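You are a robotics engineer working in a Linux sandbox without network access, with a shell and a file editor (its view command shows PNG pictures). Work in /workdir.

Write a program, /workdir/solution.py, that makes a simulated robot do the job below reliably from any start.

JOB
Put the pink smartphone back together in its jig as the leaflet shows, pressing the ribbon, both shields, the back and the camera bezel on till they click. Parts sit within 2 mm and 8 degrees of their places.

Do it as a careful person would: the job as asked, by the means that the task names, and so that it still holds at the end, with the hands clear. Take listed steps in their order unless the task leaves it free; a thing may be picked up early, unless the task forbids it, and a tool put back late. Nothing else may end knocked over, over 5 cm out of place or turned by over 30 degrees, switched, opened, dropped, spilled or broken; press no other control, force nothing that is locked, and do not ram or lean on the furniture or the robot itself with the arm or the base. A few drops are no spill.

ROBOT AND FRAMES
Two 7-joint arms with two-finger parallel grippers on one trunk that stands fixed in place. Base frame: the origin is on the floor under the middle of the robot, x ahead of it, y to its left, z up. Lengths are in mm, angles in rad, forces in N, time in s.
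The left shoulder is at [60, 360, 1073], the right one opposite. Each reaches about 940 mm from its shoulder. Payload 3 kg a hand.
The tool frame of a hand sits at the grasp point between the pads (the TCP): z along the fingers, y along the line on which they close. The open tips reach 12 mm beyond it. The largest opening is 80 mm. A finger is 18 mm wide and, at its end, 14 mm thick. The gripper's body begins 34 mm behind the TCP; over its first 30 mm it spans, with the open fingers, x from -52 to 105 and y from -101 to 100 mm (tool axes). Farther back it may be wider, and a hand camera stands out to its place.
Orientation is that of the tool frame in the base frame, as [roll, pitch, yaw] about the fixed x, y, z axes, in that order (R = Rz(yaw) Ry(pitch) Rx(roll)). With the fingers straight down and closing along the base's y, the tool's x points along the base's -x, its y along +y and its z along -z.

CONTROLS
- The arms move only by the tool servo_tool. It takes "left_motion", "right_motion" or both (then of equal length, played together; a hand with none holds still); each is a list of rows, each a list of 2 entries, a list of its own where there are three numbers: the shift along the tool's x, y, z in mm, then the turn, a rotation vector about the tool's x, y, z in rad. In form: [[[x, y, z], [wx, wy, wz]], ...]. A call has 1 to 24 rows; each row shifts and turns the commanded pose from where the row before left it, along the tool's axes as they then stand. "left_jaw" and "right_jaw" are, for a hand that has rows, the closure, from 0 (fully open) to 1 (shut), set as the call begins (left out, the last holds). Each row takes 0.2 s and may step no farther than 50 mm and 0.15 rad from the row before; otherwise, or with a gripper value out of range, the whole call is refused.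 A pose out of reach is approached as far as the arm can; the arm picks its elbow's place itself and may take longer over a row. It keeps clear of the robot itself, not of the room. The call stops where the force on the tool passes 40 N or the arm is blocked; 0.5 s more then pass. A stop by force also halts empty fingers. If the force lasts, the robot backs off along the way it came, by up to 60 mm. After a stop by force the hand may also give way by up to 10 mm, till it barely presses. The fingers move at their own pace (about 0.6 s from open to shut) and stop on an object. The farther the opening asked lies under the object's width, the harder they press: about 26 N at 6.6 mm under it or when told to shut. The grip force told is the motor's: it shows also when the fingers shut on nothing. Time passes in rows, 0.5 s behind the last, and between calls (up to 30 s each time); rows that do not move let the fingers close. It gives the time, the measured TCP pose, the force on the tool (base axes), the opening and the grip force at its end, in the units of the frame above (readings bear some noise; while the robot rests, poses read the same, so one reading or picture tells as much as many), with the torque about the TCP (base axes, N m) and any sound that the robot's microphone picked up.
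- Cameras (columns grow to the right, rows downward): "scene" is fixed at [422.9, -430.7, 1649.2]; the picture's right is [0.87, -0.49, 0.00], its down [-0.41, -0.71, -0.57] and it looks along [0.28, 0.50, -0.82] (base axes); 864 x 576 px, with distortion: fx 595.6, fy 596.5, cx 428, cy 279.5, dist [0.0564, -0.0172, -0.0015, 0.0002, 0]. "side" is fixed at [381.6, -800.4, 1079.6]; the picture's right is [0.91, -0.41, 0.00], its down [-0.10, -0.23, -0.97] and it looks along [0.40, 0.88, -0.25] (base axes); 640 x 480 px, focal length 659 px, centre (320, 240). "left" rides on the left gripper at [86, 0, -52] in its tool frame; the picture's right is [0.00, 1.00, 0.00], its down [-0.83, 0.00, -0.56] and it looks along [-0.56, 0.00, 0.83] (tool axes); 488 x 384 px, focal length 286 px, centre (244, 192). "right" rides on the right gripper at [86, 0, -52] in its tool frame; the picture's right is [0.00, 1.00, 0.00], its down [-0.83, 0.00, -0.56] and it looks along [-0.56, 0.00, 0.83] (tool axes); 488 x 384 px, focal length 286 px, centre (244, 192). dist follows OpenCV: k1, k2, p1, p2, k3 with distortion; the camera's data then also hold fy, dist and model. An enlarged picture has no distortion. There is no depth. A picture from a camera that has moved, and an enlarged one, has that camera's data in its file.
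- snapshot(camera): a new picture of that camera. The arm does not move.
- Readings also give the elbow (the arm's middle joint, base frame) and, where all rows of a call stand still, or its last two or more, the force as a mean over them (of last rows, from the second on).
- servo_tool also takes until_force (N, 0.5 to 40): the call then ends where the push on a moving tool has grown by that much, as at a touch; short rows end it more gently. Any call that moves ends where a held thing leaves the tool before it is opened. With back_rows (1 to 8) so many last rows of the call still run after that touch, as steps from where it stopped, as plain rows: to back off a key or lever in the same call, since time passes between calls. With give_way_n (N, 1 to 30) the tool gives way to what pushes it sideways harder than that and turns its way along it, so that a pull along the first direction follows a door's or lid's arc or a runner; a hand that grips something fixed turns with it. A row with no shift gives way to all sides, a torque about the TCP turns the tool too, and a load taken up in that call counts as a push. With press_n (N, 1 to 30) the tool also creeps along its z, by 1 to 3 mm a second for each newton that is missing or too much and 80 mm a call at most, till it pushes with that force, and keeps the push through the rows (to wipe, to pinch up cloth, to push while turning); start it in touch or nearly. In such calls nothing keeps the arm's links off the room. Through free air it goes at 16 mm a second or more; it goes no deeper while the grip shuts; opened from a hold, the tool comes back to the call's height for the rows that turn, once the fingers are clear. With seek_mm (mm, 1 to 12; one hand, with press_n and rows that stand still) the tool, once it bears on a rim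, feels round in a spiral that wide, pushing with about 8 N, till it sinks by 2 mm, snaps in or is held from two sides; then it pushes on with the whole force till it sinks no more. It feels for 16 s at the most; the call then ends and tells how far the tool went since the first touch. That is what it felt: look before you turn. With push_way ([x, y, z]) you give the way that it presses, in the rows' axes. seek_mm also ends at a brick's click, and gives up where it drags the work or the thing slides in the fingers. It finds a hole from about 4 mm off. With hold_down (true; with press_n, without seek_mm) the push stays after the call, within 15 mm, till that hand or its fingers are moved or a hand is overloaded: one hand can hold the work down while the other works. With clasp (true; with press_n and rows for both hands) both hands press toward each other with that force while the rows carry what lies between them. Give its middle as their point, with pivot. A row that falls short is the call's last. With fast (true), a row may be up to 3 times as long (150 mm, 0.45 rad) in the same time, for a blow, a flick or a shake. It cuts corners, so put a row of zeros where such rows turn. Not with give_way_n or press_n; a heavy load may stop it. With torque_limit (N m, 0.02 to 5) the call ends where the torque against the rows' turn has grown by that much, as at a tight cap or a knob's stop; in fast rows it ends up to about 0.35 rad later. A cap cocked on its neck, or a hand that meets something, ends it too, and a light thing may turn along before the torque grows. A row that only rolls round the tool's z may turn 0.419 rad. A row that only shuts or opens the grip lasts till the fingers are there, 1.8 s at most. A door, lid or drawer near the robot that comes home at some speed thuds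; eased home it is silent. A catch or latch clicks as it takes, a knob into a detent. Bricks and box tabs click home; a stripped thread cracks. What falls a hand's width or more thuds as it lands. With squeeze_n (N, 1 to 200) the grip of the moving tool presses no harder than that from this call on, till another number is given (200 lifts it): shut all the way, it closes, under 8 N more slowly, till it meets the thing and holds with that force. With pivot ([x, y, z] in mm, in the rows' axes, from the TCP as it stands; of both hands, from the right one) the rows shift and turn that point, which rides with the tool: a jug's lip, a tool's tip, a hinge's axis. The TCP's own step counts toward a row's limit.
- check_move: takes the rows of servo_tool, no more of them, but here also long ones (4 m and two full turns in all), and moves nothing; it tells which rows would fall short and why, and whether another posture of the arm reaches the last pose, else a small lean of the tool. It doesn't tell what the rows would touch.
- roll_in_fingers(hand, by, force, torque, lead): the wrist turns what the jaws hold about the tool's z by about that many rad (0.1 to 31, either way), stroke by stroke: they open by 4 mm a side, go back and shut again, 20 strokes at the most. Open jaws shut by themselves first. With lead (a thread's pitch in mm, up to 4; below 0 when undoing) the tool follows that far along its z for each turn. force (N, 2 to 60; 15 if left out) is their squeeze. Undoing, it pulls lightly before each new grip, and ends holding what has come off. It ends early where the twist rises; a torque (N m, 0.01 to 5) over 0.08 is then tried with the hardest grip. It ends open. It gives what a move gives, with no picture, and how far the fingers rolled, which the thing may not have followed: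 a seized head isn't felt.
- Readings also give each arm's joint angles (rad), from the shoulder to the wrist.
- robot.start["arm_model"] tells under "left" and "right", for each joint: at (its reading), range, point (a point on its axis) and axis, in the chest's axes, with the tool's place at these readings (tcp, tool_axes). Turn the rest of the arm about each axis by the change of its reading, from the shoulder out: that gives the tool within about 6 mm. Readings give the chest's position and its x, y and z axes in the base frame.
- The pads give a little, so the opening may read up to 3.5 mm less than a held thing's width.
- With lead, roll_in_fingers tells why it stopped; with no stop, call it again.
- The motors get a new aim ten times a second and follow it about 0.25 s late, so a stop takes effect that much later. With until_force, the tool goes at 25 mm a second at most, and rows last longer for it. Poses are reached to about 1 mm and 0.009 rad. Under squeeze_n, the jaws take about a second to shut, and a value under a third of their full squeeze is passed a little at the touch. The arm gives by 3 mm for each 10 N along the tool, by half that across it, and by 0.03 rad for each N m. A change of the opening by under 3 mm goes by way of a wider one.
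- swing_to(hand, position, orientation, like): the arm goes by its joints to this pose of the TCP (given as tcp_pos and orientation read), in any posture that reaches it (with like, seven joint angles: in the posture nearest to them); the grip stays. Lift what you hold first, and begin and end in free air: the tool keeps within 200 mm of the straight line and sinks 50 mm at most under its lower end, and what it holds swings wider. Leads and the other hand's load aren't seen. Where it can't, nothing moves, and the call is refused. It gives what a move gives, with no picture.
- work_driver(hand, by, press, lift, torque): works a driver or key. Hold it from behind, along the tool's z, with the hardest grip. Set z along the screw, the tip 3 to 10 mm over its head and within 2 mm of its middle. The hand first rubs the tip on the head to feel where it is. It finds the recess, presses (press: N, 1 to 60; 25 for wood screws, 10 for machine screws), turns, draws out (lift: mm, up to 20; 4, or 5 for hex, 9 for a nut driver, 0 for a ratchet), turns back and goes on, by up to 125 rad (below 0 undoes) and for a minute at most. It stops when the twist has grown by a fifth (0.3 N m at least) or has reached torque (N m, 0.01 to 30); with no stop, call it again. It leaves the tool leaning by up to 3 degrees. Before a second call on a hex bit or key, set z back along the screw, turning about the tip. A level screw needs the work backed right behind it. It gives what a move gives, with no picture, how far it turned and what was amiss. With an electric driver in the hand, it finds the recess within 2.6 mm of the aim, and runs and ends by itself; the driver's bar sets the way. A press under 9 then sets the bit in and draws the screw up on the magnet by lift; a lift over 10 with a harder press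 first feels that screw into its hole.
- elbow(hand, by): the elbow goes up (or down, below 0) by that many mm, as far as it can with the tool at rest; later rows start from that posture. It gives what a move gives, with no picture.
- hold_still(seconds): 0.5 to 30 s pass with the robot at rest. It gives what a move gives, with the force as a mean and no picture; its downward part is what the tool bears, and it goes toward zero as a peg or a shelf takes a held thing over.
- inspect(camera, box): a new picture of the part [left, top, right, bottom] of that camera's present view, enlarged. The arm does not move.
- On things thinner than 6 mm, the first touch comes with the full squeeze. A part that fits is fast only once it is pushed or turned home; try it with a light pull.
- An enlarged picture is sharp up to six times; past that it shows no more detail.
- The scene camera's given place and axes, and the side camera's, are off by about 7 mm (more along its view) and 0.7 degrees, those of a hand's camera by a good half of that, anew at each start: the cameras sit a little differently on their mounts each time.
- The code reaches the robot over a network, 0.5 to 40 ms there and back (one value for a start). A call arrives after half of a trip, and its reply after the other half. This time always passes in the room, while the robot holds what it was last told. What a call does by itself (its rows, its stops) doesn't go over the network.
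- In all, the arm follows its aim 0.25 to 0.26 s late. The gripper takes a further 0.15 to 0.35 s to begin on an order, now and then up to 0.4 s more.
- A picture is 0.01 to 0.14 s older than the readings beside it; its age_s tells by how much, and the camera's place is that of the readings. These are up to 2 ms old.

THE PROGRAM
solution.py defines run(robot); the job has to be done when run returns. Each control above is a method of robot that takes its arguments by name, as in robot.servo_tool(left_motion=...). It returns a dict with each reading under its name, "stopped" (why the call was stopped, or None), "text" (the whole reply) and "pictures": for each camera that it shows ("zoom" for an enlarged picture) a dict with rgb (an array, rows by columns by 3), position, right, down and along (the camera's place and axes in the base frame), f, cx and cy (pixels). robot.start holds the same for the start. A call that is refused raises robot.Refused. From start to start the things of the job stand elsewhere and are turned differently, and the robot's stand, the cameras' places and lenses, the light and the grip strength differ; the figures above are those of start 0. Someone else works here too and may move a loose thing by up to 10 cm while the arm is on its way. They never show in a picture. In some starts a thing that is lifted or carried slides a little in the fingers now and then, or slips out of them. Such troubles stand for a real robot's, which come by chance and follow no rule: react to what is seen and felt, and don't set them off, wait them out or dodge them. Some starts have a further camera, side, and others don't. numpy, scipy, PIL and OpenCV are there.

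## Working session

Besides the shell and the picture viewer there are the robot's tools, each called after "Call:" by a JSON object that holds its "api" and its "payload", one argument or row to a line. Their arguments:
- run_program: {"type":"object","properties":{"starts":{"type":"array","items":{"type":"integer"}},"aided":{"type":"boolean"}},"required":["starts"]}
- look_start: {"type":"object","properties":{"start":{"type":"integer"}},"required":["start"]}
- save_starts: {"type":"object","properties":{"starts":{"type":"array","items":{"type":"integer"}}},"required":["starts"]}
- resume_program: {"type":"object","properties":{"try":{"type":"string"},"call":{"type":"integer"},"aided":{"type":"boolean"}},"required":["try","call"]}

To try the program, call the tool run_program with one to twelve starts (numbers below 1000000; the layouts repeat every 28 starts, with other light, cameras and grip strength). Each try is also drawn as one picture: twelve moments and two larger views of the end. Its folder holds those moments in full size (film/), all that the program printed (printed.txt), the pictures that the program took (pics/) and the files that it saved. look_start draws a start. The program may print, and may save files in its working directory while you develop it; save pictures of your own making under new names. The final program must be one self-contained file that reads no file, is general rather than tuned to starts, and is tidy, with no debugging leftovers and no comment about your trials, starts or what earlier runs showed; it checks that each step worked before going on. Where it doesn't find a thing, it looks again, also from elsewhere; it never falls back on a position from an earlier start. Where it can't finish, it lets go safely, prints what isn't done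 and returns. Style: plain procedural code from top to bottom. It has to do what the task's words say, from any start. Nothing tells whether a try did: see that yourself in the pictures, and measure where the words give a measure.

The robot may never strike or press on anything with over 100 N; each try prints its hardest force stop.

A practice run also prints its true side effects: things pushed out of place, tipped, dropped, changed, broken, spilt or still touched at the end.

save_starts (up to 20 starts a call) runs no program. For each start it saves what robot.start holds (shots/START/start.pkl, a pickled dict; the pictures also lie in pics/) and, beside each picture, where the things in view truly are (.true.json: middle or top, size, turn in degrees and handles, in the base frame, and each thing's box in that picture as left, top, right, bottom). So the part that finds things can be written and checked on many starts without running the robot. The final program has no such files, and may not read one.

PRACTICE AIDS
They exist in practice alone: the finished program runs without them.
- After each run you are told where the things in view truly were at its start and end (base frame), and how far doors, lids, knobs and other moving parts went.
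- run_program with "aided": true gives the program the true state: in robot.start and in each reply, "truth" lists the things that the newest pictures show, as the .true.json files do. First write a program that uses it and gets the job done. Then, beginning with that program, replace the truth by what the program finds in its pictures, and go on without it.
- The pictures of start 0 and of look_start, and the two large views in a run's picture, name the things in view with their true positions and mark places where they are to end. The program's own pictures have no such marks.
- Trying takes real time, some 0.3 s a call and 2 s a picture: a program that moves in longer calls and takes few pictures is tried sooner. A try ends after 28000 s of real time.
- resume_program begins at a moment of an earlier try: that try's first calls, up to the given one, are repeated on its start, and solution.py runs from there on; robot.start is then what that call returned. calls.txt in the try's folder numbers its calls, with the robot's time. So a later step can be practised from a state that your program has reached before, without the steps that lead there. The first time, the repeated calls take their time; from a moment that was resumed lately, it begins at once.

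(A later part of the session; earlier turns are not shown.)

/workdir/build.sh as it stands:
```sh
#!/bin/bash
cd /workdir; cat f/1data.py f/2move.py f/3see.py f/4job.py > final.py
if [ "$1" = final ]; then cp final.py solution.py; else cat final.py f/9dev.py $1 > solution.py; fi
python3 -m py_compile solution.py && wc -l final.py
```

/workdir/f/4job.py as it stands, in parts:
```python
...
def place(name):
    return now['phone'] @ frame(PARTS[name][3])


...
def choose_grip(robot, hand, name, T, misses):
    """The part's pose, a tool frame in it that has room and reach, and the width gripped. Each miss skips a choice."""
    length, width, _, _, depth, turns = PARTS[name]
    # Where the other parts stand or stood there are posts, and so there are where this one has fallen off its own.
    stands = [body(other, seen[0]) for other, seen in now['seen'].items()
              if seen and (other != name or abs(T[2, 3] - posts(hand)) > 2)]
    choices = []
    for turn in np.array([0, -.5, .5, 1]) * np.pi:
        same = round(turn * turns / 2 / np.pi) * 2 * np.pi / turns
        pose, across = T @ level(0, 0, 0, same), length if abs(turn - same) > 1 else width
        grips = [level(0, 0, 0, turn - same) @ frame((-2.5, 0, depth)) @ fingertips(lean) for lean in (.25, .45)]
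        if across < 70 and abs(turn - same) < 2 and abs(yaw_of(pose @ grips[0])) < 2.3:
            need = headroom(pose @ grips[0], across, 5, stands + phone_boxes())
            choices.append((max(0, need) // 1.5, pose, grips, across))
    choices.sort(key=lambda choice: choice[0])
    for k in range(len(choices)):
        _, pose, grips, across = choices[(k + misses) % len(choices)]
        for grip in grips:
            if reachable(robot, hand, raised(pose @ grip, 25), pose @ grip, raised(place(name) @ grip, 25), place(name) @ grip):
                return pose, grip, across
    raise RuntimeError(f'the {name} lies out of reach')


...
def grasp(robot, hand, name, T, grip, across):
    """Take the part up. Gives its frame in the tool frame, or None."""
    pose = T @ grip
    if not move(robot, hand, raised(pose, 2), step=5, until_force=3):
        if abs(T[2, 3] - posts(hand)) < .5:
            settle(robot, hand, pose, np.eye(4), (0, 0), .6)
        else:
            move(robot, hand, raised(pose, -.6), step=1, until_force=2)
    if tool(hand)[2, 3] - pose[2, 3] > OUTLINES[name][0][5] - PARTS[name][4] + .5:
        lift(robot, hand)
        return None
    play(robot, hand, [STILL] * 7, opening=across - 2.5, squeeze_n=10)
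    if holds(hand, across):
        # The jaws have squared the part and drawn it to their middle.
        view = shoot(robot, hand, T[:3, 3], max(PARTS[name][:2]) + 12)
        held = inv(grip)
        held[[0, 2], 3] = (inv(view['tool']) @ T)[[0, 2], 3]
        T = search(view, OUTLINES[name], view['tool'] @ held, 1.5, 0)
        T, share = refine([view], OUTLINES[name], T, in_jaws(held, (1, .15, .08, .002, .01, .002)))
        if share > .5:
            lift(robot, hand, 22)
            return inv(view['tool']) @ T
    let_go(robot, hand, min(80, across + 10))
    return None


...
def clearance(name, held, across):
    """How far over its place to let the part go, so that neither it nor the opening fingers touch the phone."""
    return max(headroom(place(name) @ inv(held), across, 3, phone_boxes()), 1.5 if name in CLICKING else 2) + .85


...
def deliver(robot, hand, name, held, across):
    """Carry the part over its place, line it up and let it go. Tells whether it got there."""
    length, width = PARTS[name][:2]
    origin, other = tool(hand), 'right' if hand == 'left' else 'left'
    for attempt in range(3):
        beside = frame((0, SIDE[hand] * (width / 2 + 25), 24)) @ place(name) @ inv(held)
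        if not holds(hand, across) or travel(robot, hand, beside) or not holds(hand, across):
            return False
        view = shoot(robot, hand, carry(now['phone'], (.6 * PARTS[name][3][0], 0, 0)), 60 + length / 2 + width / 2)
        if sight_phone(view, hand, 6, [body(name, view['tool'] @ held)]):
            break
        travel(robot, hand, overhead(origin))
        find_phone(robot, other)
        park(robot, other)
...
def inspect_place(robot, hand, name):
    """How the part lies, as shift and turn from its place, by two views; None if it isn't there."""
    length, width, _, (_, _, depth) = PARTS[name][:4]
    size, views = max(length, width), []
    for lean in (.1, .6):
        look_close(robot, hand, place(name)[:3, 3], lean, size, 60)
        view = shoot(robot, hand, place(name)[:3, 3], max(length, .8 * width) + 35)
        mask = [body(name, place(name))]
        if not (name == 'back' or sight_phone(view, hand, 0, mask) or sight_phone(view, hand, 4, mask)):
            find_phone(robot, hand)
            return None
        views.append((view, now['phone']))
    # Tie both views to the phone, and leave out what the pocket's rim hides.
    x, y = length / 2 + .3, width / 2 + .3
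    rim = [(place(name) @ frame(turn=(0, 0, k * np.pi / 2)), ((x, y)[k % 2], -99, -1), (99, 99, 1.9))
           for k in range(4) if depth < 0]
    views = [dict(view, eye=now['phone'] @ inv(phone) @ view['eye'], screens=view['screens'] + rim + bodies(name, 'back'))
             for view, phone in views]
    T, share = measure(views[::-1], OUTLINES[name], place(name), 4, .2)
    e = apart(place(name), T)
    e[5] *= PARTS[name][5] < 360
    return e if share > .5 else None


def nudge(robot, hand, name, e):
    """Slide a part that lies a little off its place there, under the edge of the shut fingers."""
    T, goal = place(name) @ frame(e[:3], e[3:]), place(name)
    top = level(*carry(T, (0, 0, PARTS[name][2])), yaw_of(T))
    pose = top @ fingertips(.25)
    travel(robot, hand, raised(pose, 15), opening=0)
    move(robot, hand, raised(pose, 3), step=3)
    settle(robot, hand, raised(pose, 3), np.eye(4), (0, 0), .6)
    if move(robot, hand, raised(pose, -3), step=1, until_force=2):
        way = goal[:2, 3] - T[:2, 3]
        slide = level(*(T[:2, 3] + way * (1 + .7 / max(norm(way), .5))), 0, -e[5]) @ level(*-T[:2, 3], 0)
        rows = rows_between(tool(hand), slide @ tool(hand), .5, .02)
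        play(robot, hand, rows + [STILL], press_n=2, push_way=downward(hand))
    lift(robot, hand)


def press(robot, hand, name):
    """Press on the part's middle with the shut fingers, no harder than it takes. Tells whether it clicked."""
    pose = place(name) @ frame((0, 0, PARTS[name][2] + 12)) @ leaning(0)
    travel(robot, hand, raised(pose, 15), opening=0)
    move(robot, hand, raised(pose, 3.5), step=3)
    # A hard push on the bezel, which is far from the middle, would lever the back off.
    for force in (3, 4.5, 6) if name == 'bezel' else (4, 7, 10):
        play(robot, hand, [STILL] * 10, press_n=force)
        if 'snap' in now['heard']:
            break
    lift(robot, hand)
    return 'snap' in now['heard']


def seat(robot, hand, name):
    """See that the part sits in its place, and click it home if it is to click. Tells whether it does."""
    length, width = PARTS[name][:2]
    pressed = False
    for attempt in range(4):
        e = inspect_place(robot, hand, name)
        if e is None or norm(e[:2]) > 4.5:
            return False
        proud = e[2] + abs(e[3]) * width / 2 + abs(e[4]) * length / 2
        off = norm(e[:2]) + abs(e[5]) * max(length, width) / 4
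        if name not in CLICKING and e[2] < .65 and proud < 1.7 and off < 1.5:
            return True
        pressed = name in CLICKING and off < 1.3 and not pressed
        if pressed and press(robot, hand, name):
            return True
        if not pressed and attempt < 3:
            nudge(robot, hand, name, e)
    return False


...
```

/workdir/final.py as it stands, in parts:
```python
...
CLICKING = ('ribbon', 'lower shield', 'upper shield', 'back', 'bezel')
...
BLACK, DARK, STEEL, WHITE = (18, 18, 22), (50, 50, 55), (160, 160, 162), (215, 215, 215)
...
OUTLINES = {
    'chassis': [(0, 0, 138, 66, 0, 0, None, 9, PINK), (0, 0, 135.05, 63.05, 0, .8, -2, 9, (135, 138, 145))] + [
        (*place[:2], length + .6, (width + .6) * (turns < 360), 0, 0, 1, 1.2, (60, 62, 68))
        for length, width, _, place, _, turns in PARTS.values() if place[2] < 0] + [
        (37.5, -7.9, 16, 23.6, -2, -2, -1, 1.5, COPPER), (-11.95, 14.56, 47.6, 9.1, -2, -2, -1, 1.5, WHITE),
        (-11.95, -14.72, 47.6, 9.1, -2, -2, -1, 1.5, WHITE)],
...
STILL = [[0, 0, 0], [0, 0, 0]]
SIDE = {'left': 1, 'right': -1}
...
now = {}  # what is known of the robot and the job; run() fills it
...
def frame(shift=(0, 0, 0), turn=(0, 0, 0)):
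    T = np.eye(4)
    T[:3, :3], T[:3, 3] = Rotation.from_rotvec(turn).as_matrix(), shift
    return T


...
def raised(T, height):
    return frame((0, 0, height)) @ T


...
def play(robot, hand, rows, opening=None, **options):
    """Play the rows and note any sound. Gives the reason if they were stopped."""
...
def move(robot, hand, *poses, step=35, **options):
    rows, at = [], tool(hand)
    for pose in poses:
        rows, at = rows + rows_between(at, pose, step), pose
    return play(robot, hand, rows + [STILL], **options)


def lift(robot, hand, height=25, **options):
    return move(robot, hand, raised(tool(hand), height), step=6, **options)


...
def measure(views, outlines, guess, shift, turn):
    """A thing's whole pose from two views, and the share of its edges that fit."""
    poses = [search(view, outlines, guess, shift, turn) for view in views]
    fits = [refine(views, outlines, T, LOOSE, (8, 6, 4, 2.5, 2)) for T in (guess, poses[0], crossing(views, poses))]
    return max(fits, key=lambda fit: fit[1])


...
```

View /workdir/start0/pics/000_scene.png

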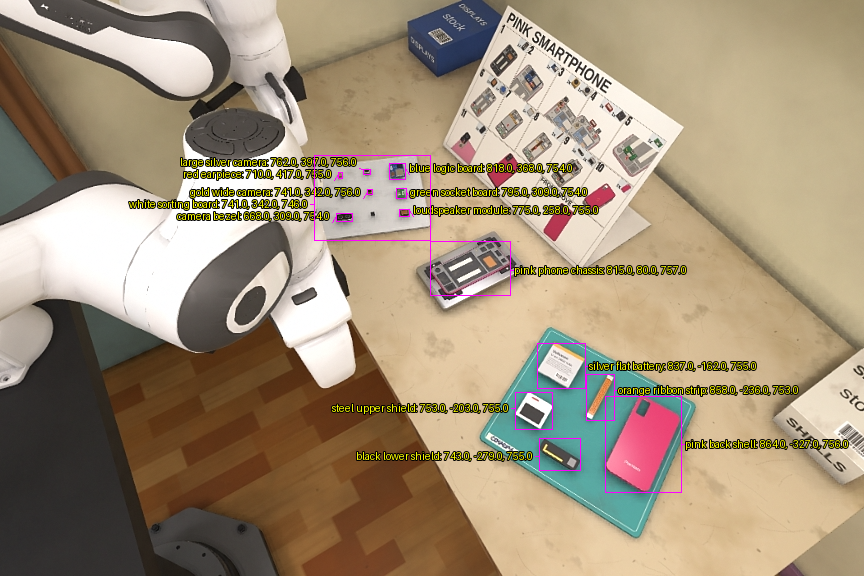

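```bash
cd /workdir && cat runs/045_start16/printed.txt | head -30; python3 stats.py 036 044; grep -n "ribbon" -A40 runs/044_start11/log.txt | sed -n 1,70p | cut -c1-200
```

```text
2.5 10 None 4 9.1/24 9.1/25 9.1/24 z 2.2 [-0.07 -0.04 -0.00 | -0.0 -0.0 -0.1] 0.83
2.5 10 2 4 9.7/6 9.7/7 9.7/7 9.8/5 z 2.8 [0.05 -0.07 -0.01 | -0.0 -0.0 0.9] 0.80
1.2 10 None 4 9.6/6 9.6/6 9.6/6 z 2.9 [0.15 0.21 -0.01 | -0.0 -0.0 1.0] 0.78
2.5 5 None 4 9.5/6 9.5/7 9.5/7 z 2.5 [0.02 -0.24 -0.01 | 0.0 -0.0 -2.1] 0.82
9.9 5 None 4 9.9/0 9.6/6 9.6/6 z 1.6 [-0.45 0.03 -0.01 | -0.0 -0.0 2.2] 0.78
2.5 10 None 10 8.8/24 8.8/24 8.8/24 z 0.1 [-0.16 0.21 -0.01 | 0.0 -0.0 2.1] 0.81
2.5 10 None 4 9.5/7 9.5/7 9.5/7 z 1.9 [0.54 0.01 -0.00 | 0.0 -0.0 -1.6] 0.77
2.5 10 2 4 9.3/23 9.3/23 9.3/24 9.3/24 z 2.8 [0.20 0.00 -0.00 | 0.0 -0.0 -1.2] 0.73
1.2 10 None 4 9.9/6 9.9/6 9.9/7 z 2.2 [-0.30 0.04 -0.01 | 0.0 -0.0 -1.3] 0.75
2.5 5 None 4 9.4/8 9.4/8 9.4/8 z 3.3 [-0.34 -0.01 -0.01 | 0.0 -0.0 -1.6] 0.78
9.9 5 None 4 9.5/5 9.5/6 9.5/6 z 2.5 [-0.55 0.05 -0.01 | 0.0 -0.0 -2.4] 0.82
2.5 10 None 10 9.6/10 9.6/10 9.6/9 z 3.0 [-0.29 0.02 -0.01 | 0.0 -0.0 1.1] 0.79
logic board   n16 rel z 4.0(2.7..5.0) F>15:0 share 0.85/0.89  med [ 0.01 -0.06  0.01 -0.05  0.15  0.05] mad [0.22 0.26 0.05 0.15 0.22 0.23] 
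gold camera   n16 rel z 2.7(2.2..3.5) F>15:12 share 0.59/0.86  med [ 0.1   0.33  0.15  2.45  0.45 -1.35] mad [0.17 0.22 0.04 3.23 0.98 0.6 ] 
      044_start16 F 23.6 at [ 0.05  0.11  2.77 -0.2 ] -> [ 0.14  1.32  1.13 14.7   0.6  -1.2 ] 0.78
      044_start3 F 14.2 at [-0.21  0.02  2.66  0.2 ] -> [  0.34  -2.04   1.27 -14.9   -1.1   -1.7 ] 0.89
silver camera n16 rel z 3.0(2.2..3.8) F>15:1 share 0.81/0.86  med [ 0.09  0.06  0.16  1.7  -0.35 -0.6 ] mad [0.16 0.09 0.04 1.05 0.45 0.75] 
earpiece      n16 rel z 5.4(4.5..6.5) F>15:0 share 0.74/0.84  med [-0.1  -0.07  0.17 -0.85  1.05  0.65] mad [0.28 0.41 0.19 1.28 2.1  1.05] 
      044_start17 F 6.6 at [ 0.08  0.07  5.41 -0.  ] -> [ 0.75 -0.19  0.75  0.8  -5.5   3.1 ] 0.74
      044_start3 F 6.9 at [-0.13  0.05  4.66 -0.2 ] -> [-0.8   1.41  2.27 -0.1  -2.4  -3.5 ] 0.96
black camera  n16 rel z 3.0(2.5..4.6) F>15:8 share 0.67/0.74  med [-0.14  0.45  0.08  3.65  0.2  -0.95] mad [0.1  0.21 0.04 4.88 1.5  2.78] 
      044_start17 F 16.6 at [ 0.03 -0.22  2.71  0.  ] -> [-0.38  0.62  0.04 10.4   1.1  -1.7 ] 0.78
      044_start2 F 9.8 at [-0.02 -0.08  3.14  0.2 ] -> [ 0.09 -0.1   0.06 -0.4   0.2  12.  ] 0.71
socket board  n16 rel z 4.1(3.4..4.6) F>15:0 share 0.82/0.88  med [0.14 0.07 0.12 0.   0.2  0.2 ] mad [0.18 0.21 0.05 0.15 0.23 0.3 ] 
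      036_start0 F 6.4 at [-0.09 -0.06  3.58 -0.2 ] -> [-0.12 -0.2   0.75 -1.2   7.2   0.8 ] 0.87
      036_start5 F 10.4 at [-0.23 -0.27  4.3   0.  ] -> [-0.2  -0.37  0.69 -0.5   6.5   0.2 ] 0.9
loudspeaker   n15 rel z 3.0(2.4..4.0) F>15:0 share 0.50/0.77  med [ 0.16 -0.23  0.25  0.4  -0.1   0.1 ] mad [0.17 0.11 0.09 1.35 0.3  0.3 ] 
coin motor    n15 rel z 2.9(2.3..7.8) F>15:7 share 0.89/0.96  med [ 0.18  0.05 -0.08 -0.8   0.1   0.  ] mad [0.18 0.09 0.04 0.45 0.45 0.  ] 
      036_start0 F 15.8 at [0.12 0.12 2.42 0.1 ] -> [ 0.33  1.21  1.03 13.4  -0.5  -0.  ] 0.99
      044_start3 F 4.3 at [ 0.01  0.02  2.8  -0.2 ] -> [  1.23   0.14   1.05  -0.8  -13.1    0.  ] 0.97
battery       n14 rel z 2.9(2.2..4.3) F>15:0 share 0.84/0.94  med [-0.21 -0.09  0.11 -0.3  -0.2   0.1 ] mad [0.35 0.22 0.08 0.15 0.15 0.15] 
      044_start3 F 7.7 at [ 0.26 -0.2   3.17  0.2 ] -> [ 0.77 -0.08  1.05 -0.2  -1.8   0.2 ] 0.97
ribbon        n16 rel z 2.3(1.9..2.7) F>15:13 share 0.93/0.98  med [ 0.06  0.06  1.2  -1.6   0.2   0.  ] mad [0.2  0.14 0.11 0.83 0.15 0.23]     4  4 4 4 4 4 4 4 4 4 4
      044_start11 F 23.9 at [-0.07  0.16  2.42  0.1 ] -> [ 0.05  0.28  1.18 -2.7   0.1   5.8 ] 0.93
lower shield  n15 rel z 2.2(1.8..2.9) F>15:0 share 0.81/0.88  med [ 0.36  0.03  1.66  0.4  -0.1  -0.3 ] mad [0.12 0.15 0.3  0.15 0.45 0.15]     4 4 4 4 4  4 4 4 4 4
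upper shield  n14 rel z 3.6(2.7..4.4) F>15:0 share 0.98/1.00  med [ 0.06  0.08  1.48  0.2   0.   -0.1 ] mad [0.19 0.14 0.09 0.15 0.15 0.15]     4 4 4 4 4 4 4 4 4 4
back          n14 rel z 2.2(1.9..2.9) F>15:0 share 0.84/0.96  med [ 0.09 -0.04  0.58  0.6   0.1  -0.1 ] mad [0.31 0.14 0.18 0.38 0.22 0.15]     4 4 4 4 4 4 4 4 4 4
      044_start19 F 10.2 at [-0.23  0.07  2.82  0.1 ] -> [ 0.08 -0.82  0.5  -0.1   0.1  -0.2 ] 0.98
      044_start3 F 7.5 at [ 0.23 -0.29  2.88  0.1 ] -> [-1.08 -0.03  0.4   0.8   0.1   0.1 ] 1.0
bezel         n14 rel z 2.3(1.8..2.9) F>15:0 share 0.85/0.96  med [ 0.19  0.14  1.15  1.05 -0.3  -0.2 ] mad [0.12 0.09 0.06 1.05 0.15 0.38] p  p p p 3 3p 4 3 3 3 3 3 3 3 3
191: 422 c316  sightings ribbon <741.1 -231.6 752.7 y0.0> <739.4 -285.7 752.7 y0.0> <773.4 -314.9 752.7 y87.8>
192- 422 c316  sightings lower shield <756.2 -229.5 752.7 y90.0> <725.1 -233.9 752.7 y-90.0> <768.9 -324.5 752.7 y-5.3>
193- 422 c316  sightings upper shield <659.1 -157.2 752.7 y0.0> <757.1 -326.9 752.7 y-86.9> <757.0 -302.3 752.7 y-86.9>
194- 422 c316  sightings back <709.5 -313.5 752.7 y0.0>
195- 422 c316  == battery
196- 433 c318 ... recognise n090 (<753.7 -155.2 752.9 y0.8> 0.99) None
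197- 435 c321 ... measure n091 (<753.7 -155.2 753.1 y0.8> 1.00)
198- 435 c321 .. examine (<753.4 -155.3 752.8 y0.8> 56 1.00)
199- 441 c326 .. settle 4 [0.43 0.09 0.32 | -0.1 -0.1 0.1] 
200- 445 c329 . grasp [-0.60 -0.13 -0.22 | 0.0 0.2 0.0] w 55.30 11.50 0.98
201- 448 c331 .. sight_phone n093 [0.12 0.06 -0.22 | 0.0 -0.0 0.1] 0.97
202- 450 c333 .. sight_held n094  at [0.43 -0.82 7.16 | 0.0 -0.0 0.2] 0.97
203- 450 c333 .. sight_phone n094 [0.08 -0.07 -0.02 | 0.0 0.0 0.1] 0.86
204- 453 c335 .. settle 2 [0.29 0.10 0.26 | 0.0 -0.0 -0.0] 
205- 453 c336 .. sight_held n095 (SLID [-0.29 -0.04 -2.83 | 0.0 0.2 0.0]) at [-0.10 0.04 0.24 | 0.0 0.2 0.0] 0.77
206- 453 c336 .. sight_phone n095 [-0.06 -0.05 0.07 | -0.0 0.0 -0.0] 0.99
207- 459 c342 .. settle 6 [-0.23 0.01 -0.04 | 0.1 0.2 0.0] 
208- 459 c343 .. sight_held n096  at [-0.14 -0.11 2.80 | 0.1 0.2 0.1] 0.99
209- 459 c343 .. sight_phone n096 [0.06 -0.27 -0.03 | -0.0 -0.0 0.1] 0.85
210- 463 c345 . deliver True
211- 464 c347 ... sight_phone n097 [-0.07 0.11 0.02 | -0.0 0.0 0.0] 0.81
212- 466 c349 ... sight_phone n098 [0.05 -0.25 -0.03 | 0.0 -0.0 -0.0] 0.98
213- 466 c349 ... measure n098 (<629.9 30.6 756.8 y0.2> 0.94)
214- 466 c349 .. inspect_place [0.03 0.27 0.09 | -0.2 -0.2 0.1]
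215- 466 c349 . seat True
216- 466 c349  fit None
217: 466 c349  == ribbon
218- 472 c351 ... recognise n099 (<740.9 -231.7 752.8 y0.9> 1.00) None
219- 473 c354 ... measure n100 (<741.0 -231.5 752.9 y0.8 t0.7> 1.00)
220- 473 c354 .. examine (<740.9 -231.5 752.7 y0.7> 10 1.00)
221- 478 c358 .. settle 3 [0.10 0.57 0.22 | -0.0 0.0 0.0] 
222- 483 c361 . grasp [-0.53 -0.39 0.16 | -0.0 0.4 0.1] w 8.90 23.90 0.92
223- 486 c363 .. sight_phone n102 [-0.02 0.04 -0.01 | 0.0 -0.0 0.0] 1.00
224- 488 c365 .. sight_held n103  at [0.56 0.24 6.60 | -0.1 0.1 -0.5] 0.91
225- 488 c365 .. sight_phone n103 [-0.01 0.09 -0.03 | 0.0 0.0 -0.0] 0.94
226- 492 c369 .. settle 4 [-0.04 -0.26 0.44 | -0.1 0.1 0.0] 
227- 492 c370 .. sight_held n104  at [0.06 -0.16 2.78 | -0.1 0.1 0.0] 0.86
228- 492 c370 .. sight_phone n104 [0.28 0.25 -0.01 | 0.0 0.0 -0.0] 0.84
229- 505 c382 .. settle 12 [-0.02 -0.02 0.54 | -0.1 0.1 0.1] 
230- 505 c383 .. sight_held n105  at [0.03 0.04 2.75 | -0.1 0.1 0.1] 0.86
231- 505 c383 .. sight_phone n105 [0.41 0.12 0.01 | 0.0 0.0 -0.0] 0.93
232- 508 c386 .. settle 3 [-0.04 0.06 -0.07 | -0.1 0.1 0.1] 
233- 508 c387 .. sight_held n106  at [-0.07 0.16 2.42 | -0.1 0.1 0.1] 0.96
234- 508 c387 .. sight_phone n106 [-0.05 0.05 0.01 | -0.0 0.0 -0.0] 0.96
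235- 511 c389 . deliver True
236- 514 c391 ... sight_phone n107 [-0.04 -0.03 0.01 | -0.0 0.0 0.0] 0.84
237- 515 c393 ... sight_phone n108 [-0.16 0.11 -0.00 | 0.0 -0.0 0.0] 0.79
238- 515 c393 ... measure n108 (<629.8 31.2 762.2 y5.8 t2.7> 0.93)
239- 515 c393 .. inspect_place [0.05 0.28 1.18 | -2.7 0.1 5.8]
240- 523 c396 ... settle 1 [-0.13 0.53 -0.28 | 0.0 -0.1 -0.0] 
241- 525 c397 ... ! snap stopped in row 6 (right hand): the force on the tool changed by as much as was asked; the  <636.0 32.0 777.0 y5.8 t14.3> w 0.10 F (0.30 -0.20 0.80) 
242- 529 c399 .. nudge None
243- 531 c401 ... sight_phone n109 [-0.39 -0.57 0.01 | -0.0 0.0 -0.0] 0.76
244- 533 c403 ... sight_phone n110 [-0.10 0.14 -0.02 | 0.0 -0.0 -0.0] 0.83
245- 533 c403 ... measure n110 (<629.4 30.5 761.0 y5.7 t3.2> 0.97)
246- 533 c403 .. inspect_place [0.08 -0.05 -0.02 | -3.2 0.0 5.7]
247- 542 c407 ... settle 2 [0.56 -0.07 -0.43 | -0.2 -0.1 0.0] 
248- 544 c408 ... !  stopped in row 5 (right hand): the force on the tool changed by as much as was asked; the  <635.6 31.3 776.4 y5.7 t14.3> w 0.20 F (0.30 0.50 0.00) 
249- 547 c410 .. nudge None
250- 549 c412 ... sight_phone n111 [0.08 -0.02 0.02 | -0.0 0.0 -0.0] 0.87
251- 551 c414 ... sight_phone n112 [-0.02 -0.10 -0.01 | 0.0 -0.0 0.0] 0.93
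252- 551 c414 ... measure n112 (<629.4 30.4 761.0 y5.7 t3.4> 0.97)
253- 551 c414 .. inspect_place [0.08 -0.03 -0.00 | -3.4 0.0 5.7]
254- 558 c416 ... settle 0 [-0.53 -0.36 0.04 | -0.0 0.0 0.1] 
255- 559 c417 ... !  stopped in row 3 (right hand): the force on the tool changed by as much as was asked; the  <634.7 31.2 776.6 y5.5 t14.3> w 0.30 F (-0.30 0.20 -0.10) 
256- 563 c419 .. nudge None
257- 565 c421 ... sight_phone n113 [0.04 -0.00 0.01 | -0.0 0.0 -0.0] 0.86
```

```bash
cd /workdir && grep -n "== earpiece" -A48 runs/044_start17/log.txt | cut -c1-220; grep -h "nudge None" -B6 -A5 runs/044_start3/log.txt | grep -v sight_phone | cut -c1-200 | head -70
```

```text
86: 229 c166  == earpiece
87- 233 c168 ... recognise n047 (<678.1 331.6 753.2 y176.3> 1.00) None
88- 235 c171 ... measure n048 (<678.0 331.6 753.0 y-3.6 t0.7> 1.00)
89- 235 c171 .. examine (<678.0 331.7 753.0 y-4.0> 14 1.00)
90- 239 c174 .. settle 2 [0.51 -0.39 -0.28 | -0.2 0.1 0.1] 
91- 244 c177 . grasp [-0.43 -0.02 -0.33 | 0.0 -0.1 0.0] w 13.40 6.60 1.00
92- 247 c179 .. sight_phone n050 [0.15 0.16 0.00 | -0.0 0.0 -0.1] 0.98
93- 249 c181 .. sight_held n051  at [-2.24 1.03 10.82 | -0.1 -0.2 0.0] 1.00
94- 249 c181 .. sight_phone n051 [-0.02 0.00 0.01 | 0.0 -0.0 0.0] 0.84
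95- 263 c195 .. settle 14 [0.16 0.05 0.31 | -0.1 -0.2 0.0] 
96- 263 c196 .. sight_held n052  at [0.08 0.07 5.41 | -0.1 -0.2 -0.0] 1.00
97- 263 c196 .. sight_phone n052 [-0.18 0.05 0.00 | -0.0 -0.0 0.0] 0.77
98- 267 c198 . deliver True
99- 269 c200 ... sight_phone n053 [-0.09 -0.10 -0.02 | -0.0 0.0 0.0] 1.00
100- 271 c202 ... sight_phone n054 [-0.07 -0.12 -0.00 | -0.0 -0.0 -0.0] 0.92
101- 271 c202 ... measure n054 (<751.5 28.5 757.7 y3.2 t5.6> 0.74)
102- 271 c202 .. inspect_place [0.75 -0.19 0.75 | 0.8 -5.5 3.1]
103- 285 c213 ... settle 9 [-0.54 -0.22 -0.41 | -0.2 -0.1 -0.2] 
104- 287 c214 ... !  stopped in row 7 (left hand): the force on the tool changed by as much as was asked; the c <758.1 29.2 774.7 y3.2 t14.5> w 0.00 F (0.70 0.70 -0.20) 
105- 290 c216 .. nudge None
106- 292 c218 ... sight_phone n055 [-0.03 0.16 -0.01 | 0.0 0.0 0.0] 1.00
107- 294 c220 ... sight_phone n056 [0.03 -0.11 -0.01 | 0.0 0.0 -0.0] 0.99
108- 294 c220 ... measure n056 (<751.4 28.4 755.6 y0.3 t19.0> 0.57)
109- 294 c220 .. inspect_place [0.63 -0.34 -1.36 | -0.1 -19.0 0.1]
110- 294 c220 . seat True
111- 294 c220  fit None
112- 294 c220  == black camera
113- 298 c222 ... recognise n057 (<725.8 212.2 753.2 y-4.0> 0.97) None
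114- 300 c225 ... measure n058 (<725.7 212.1 752.8 y-4.0 t1.2> 0.95)
115- 300 c225 .. examine (<725.8 212.0 753.0 y-3.9> 8 0.98)
116- 303 c227 .. settle 1 [0.51 -0.04 -0.17 | 0.0 0.1 0.1] 
117- 309 c230 . grasp [-0.51 -0.06 -0.45 | -0.0 0.1 -0.0] w 7.20 16.60 0.94
118- 311 c232 .. sight_phone n060 [0.19 0.00 0.05 | -0.0 -0.0 -0.0] 0.96
119- 313 c234 .. sight_held n061  at [1.30 -0.42 6.02 | 0.2 0.1 0.2] 0.75
120- 313 c234 .. sight_phone n061 [-0.14 0.01 -0.01 | 0.0 -0.0 -0.0] 0.89
121- 339 c259 .. settle 25 [-0.50 -0.00 0.72 | 0.1 0.1 0.1] 
122- 339 c260 .. sight_held n062  at [-0.41 -0.09 3.72 | 0.1 0.1 0.1] 0.81
123- 339 c260 .. sight_phone n062 [0.28 -0.12 -0.03 | 0.0 0.0 0.0] 0.81
124- 347 c268 .. settle 8 [0.22 -0.08 -0.13 | 0.1 0.1 0.1] 
125- 347 c269 .. sight_held n063  at [0.33 0.03 2.76 | 0.1 0.1 0.1] 0.83
126- 347 c269 .. sight_phone n063 [-0.13 0.20 0.03 | -0.0 -0.0 0.1] 0.74
127- 358 c280 .. settle 11 [0.02 -0.33 -0.28 | 0.1 0.1 0.0] 
128- 358 c281 .. sight_held n064  at [0.03 -0.22 2.71 | 0.1 0.1 0.0] 0.73
129- 358 c281 .. sight_phone n064 [0.38 -0.09 -0.04 | 0.0 0.0 -0.0] 0.73
130- 362 c283 . deliver True
131- 364 c285 ... sight_phone n065 [-0.08 0.05 0.03 | -0.0 -0.0 -0.0] 1.00
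132- 366 c287 ... sight_phone n066 [-0.14 -0.10 -0.01 | 0.0 0.0 0.0] 1.00
133- 366 c287 ... measure n066 (<750.3 10.2 757.0 y-1.5 t10.5> 0.78)
134- 366 c287 .. inspect_place [-0.38 0.62 0.04 | 10.4 1.1 -1.7]
 155 c97 ... measure n034 (<681.2 49.5 758.2 y-1.6 t15.0> 0.89)
 155 c97 .. inspect_place [0.34 -2.04 1.27 | -14.9 -1.1 -1.7]
 164 c102 ... settle 3 [-0.01 -0.32 0.44 | -0.2 0.0 -0.1] 
 166 c103 ... !  stopped in row 5 (left hand): the force on the tool changed by as much as was asked; the c <687.0 50.6 778.5 y-1.7 t14.5> w 0.00 F (-0.10 0.20 0.60) 
 169 c105 .. nudge None
 173 c109 ... measure n036 (<680.8 52.1 757.0 y-0.6 t3.7> 0.89)
 173 c109 .. inspect_place [-0.00 0.49 0.08 | 1.7 -3.3 -0.5]
 173 c109 . seat True
--
 252 c177 ... measure n055 (<698.5 31.1 759.2 y-3.6 t2.4> 0.96)
 252 c177 .. inspect_place [-0.80 1.41 2.27 | -0.1 -2.4 -3.5]
 260 c181 ... settle 2 [-0.27 0.15 -0.13 | -0.1 -0.1 -0.2] 
 262 c182 ... !  stopped in row 6 (left hand): the force on the tool changed by as much as was asked; the c <704.2 31.6 776.2 y-3.7 t14.5> w 0.00 F (0.20 -0.20 0.40) 
 266 c184 .. nudge None
 270 c188 ... measure n057 (<699.6 29.2 757.0 y-0.2 t1.9> 0.89)
 270 c188 .. inspect_place [-0.05 -0.04 0.13 | -1.8 0.5 -0.1]
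 270 c188 . seat True
--
 430 c322 ... measure n096 (<584.6 53.8 757.9 y-0.0 t13.2> 0.97)
 430 c322 .. inspect_place [1.23 0.14 1.05 | -0.8 -13.1 0.0]
 436 c324 ... settle 0 [0.10 0.43 0.45 | -0.1 -0.1 -0.0] 
 437 c325 ... !  stopped in row 3 (left hand): the force on the tool changed by as much as was asked; the c <590.0 53.6 775.4 y0.0 t14.3> w 0.10 F (-1.50 -1.10 0.70) 
 441 c327 .. nudge None
 444 c331 ... measure n098 (<582.8 53.4 756.9 y0.0 t1.2> 0.96)
 444 c331 .. inspect_place [-0.17 0.09 -0.05 | -1.2 0.3 0.0]
 444 c331 . seat True
--
 497 c368 ... measure n107 (<627.8 30.2 758.0 y0.1 t1.8> 0.97)
 497 c368 .. inspect_place [0.77 -0.08 1.05 | -0.2 -1.8 0.2]
 505 c371 ... settle 1 [0.07 0.16 -0.21 | -0.1 0.1 0.3] 
 506 c372 ... !  stopped in row 4 (right hand): the force on the tool changed by as much as was asked; the  <633.4 29.9 776.3 y-0.2 t14.4> w 0.00 F (-0.40 0.30 -0.80) 
 509 c374 .. nudge None
 514 c378 ... measure n109 (<627.1 30.1 757.1 y-0.1> 0.95)
 514 c378 .. inspect_place [0.05 -0.22 0.08 | -0.3 -0.3 -0.0]
 514 c378 . seat True
```

```bash
cd /workdir && cp -r f f_044 && python3 - <<'E'
p='f/4job.py'; s=open(p).read()
def rep(a,b):
    global s
    assert s.count(a)==1,(a,s.count(a)); s=s.replace(a,b)
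rep("for turn in np.array([0, -.5, .5, 1]) * np.pi:", "for turn in np.array([0, .5, -.5, 1]) * np.pi * SIDE[hand]:")
rep("choices.append((max(0, need) // 1.5, pose, grips, across))",
    "choices.append((max(0, need) // 1.5 + clearance(name, inv(grips[0]), across) // 5, pose, grips, across))")
rep("beside = frame((0, SIDE[hand] * (width / 2 + 25), 24)) @ place(name) @ inv(held)",
    "beside = raised(place(name) @ inv(held), 24) @ frame((0, -SIDE[hand] * (across / 2 + 25), 0))")
rep("play(robot, hand, [STILL] * 7, opening=across - 2.5, squeeze_n=10)",
    "play(robot, hand, [STILL] * 10, opening=across - 3.5, squeeze_n=10 if across > 15 else 6)")
rep("""    T, share = measure(views[::-1], OUTLINES[name], place(name), 4, .2)
""","""    # A dark part's own edge doesn't show against its dark pocket.
    outlines = OUTLINES[name][1:] if OUTLINES[name][0][-1] == DARK else OUTLINES[name]
    T, share = measure(views[::-1], outlines, place(name), 4, .2)
""")
rep("return e if share > .5 else None","return e if share > .5 and e[2] > -.7 else None")
rep("(1 + .7 / max(norm(way), .5))","(1 + .4 / max(norm(way), .5))")
rep("""    # A hard push on the bezel, which is far from the middle, would lever the back off.
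    for force in (3, 4.5, 6) if name == 'bezel' else (4, 7, 10):
        play(robot, hand, [STILL] * 10, press_n=force)
        if 'snap' in now['heard']:
            break
    lift(robot, hand)
    return 'snap' in now['heard']
""","""    move(robot, hand, raised(pose, -1), step=.4, until_force=2.5)
    # A hard push on the bezel, which is far from the middle, would lever the back off.
    for force in (3, 4.5, 6) if name == 'bezel' else (4, 7, 10):
        if not clicked(name):
            play(robot, hand, [STILL] * 10, press_n=force)
    lift(robot, hand)
""")
rep('''def press(robot, hand, name):
    """Press on the part's middle with the shut fingers, no harder than it takes. Tells whether it clicked."""''',
'''def clicked(name):
    return name in CLICKING and 'snap' in now['heard']


def press(robot, hand, name):
    """Press on the part's middle with the shut fingers, no harder than it takes to click."""''')
rep("""        if e is None or norm(e[:2]) > 4.5:
            return False
""","""        if e is None or norm(e[:2]) > 4.5 or abs(e[5]) * max(length, width) > 5:
            return False
""")
rep("""        if pressed and press(robot, hand, name):
            return True
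        if not pressed and attempt < 3:
            nudge(robot, hand, name, e)
""","""        if pressed:
            press(robot, hand, name)
        elif attempt < 3:
            nudge(robot, hand, name, e)
        if clicked(name):
            return True
""")
open(p,'w').write(s)
E
./build.sh
```

```text
952 final.py
```

```bash
cd /workdir && for d in runs/044* runs/036*; do echo $d $(grep -c " survey" $d/log.txt) $(grep -c "examine None" $d/log.txt) $(grep -c "spot_phone" $d/log.txt) $(grep -c "find_phone" $d/log.txt) $(tail -1 $d/printed.txt | cut -c1-150); done; ls runs/044_start2 | grep -v "^n" 
```

```text
runs/044_start10 2 2 1 4 calls 646 pics 156 loudsp:find
runs/044_start11 2 1 1 4 calls 784 pics 200 ribbon:nudge ribbon:nudge ribbon:nudge ribbon:find ribbon:stopped in row 3 (right h ribbon:nudge ribbon:nudge ribbon:nudge ribbon:f
runs/044_start13 2 1 1 7 calls 673 pics 152 upper :stopped in row 7 (right h upper :find bezel:snap, pop
runs/044_start15 2 3 1 6 calls 590 pics 147
runs/044_start16 2 1 1 3 calls 545 pics 141 gold c:nudge coin m:stopped in row 2 (left ha
runs/044_start17 2 1 1 4 calls 973 pics 216 earpie:nudge upper :nudge upper :nudge upper :find upper :nudge upper :nudge upper :find upper :nudge upper :nudge upper :find uppe
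runs/044_start19 2 1 1 3 calls 466 pics 137
runs/044_start2 2 1 1 4 calls 545 pics 144
runs/044_start21 2 1 1 3 calls 536 pics 140
runs/044_start23 2 1 1 5 calls 592 pics 149 socket:find
runs/044_start3 3 2 1 3 calls 623 pics 156 gold c:nudge earpie:nudge coin m:nudge batter:nudge
runs/044_start4 2 1 1 3 calls 643 pics 144
runs/036_start0 2 1 1 7 calls 661 pics 165 socket:nudge coin m:nudge bezel:snap, pop bezel:pop, pop bezel:nudge
runs/036_start1 3 3 1 6 calls 698 pics 185 batter:stopped in row 9 (right h batter:find back:nudge back:nudge back:nudge back:nudge back:nudge back:find bezel:snap, pop bezel
runs/036_start14 2 1 1 3 calls 708 pics 159 bezel:snap, pop bezel:pop, pop
runs/036_start5 4 9 1 3 calls 849 pics 183 socket:nudge socket:nudge coin m:put_down coin m:find batter:stopped in row 9 (right h batter:find batter:stopped in row 3 (right h
calls.txt
film
film.png
log.txt
pics
printed.txt
solution.py
```

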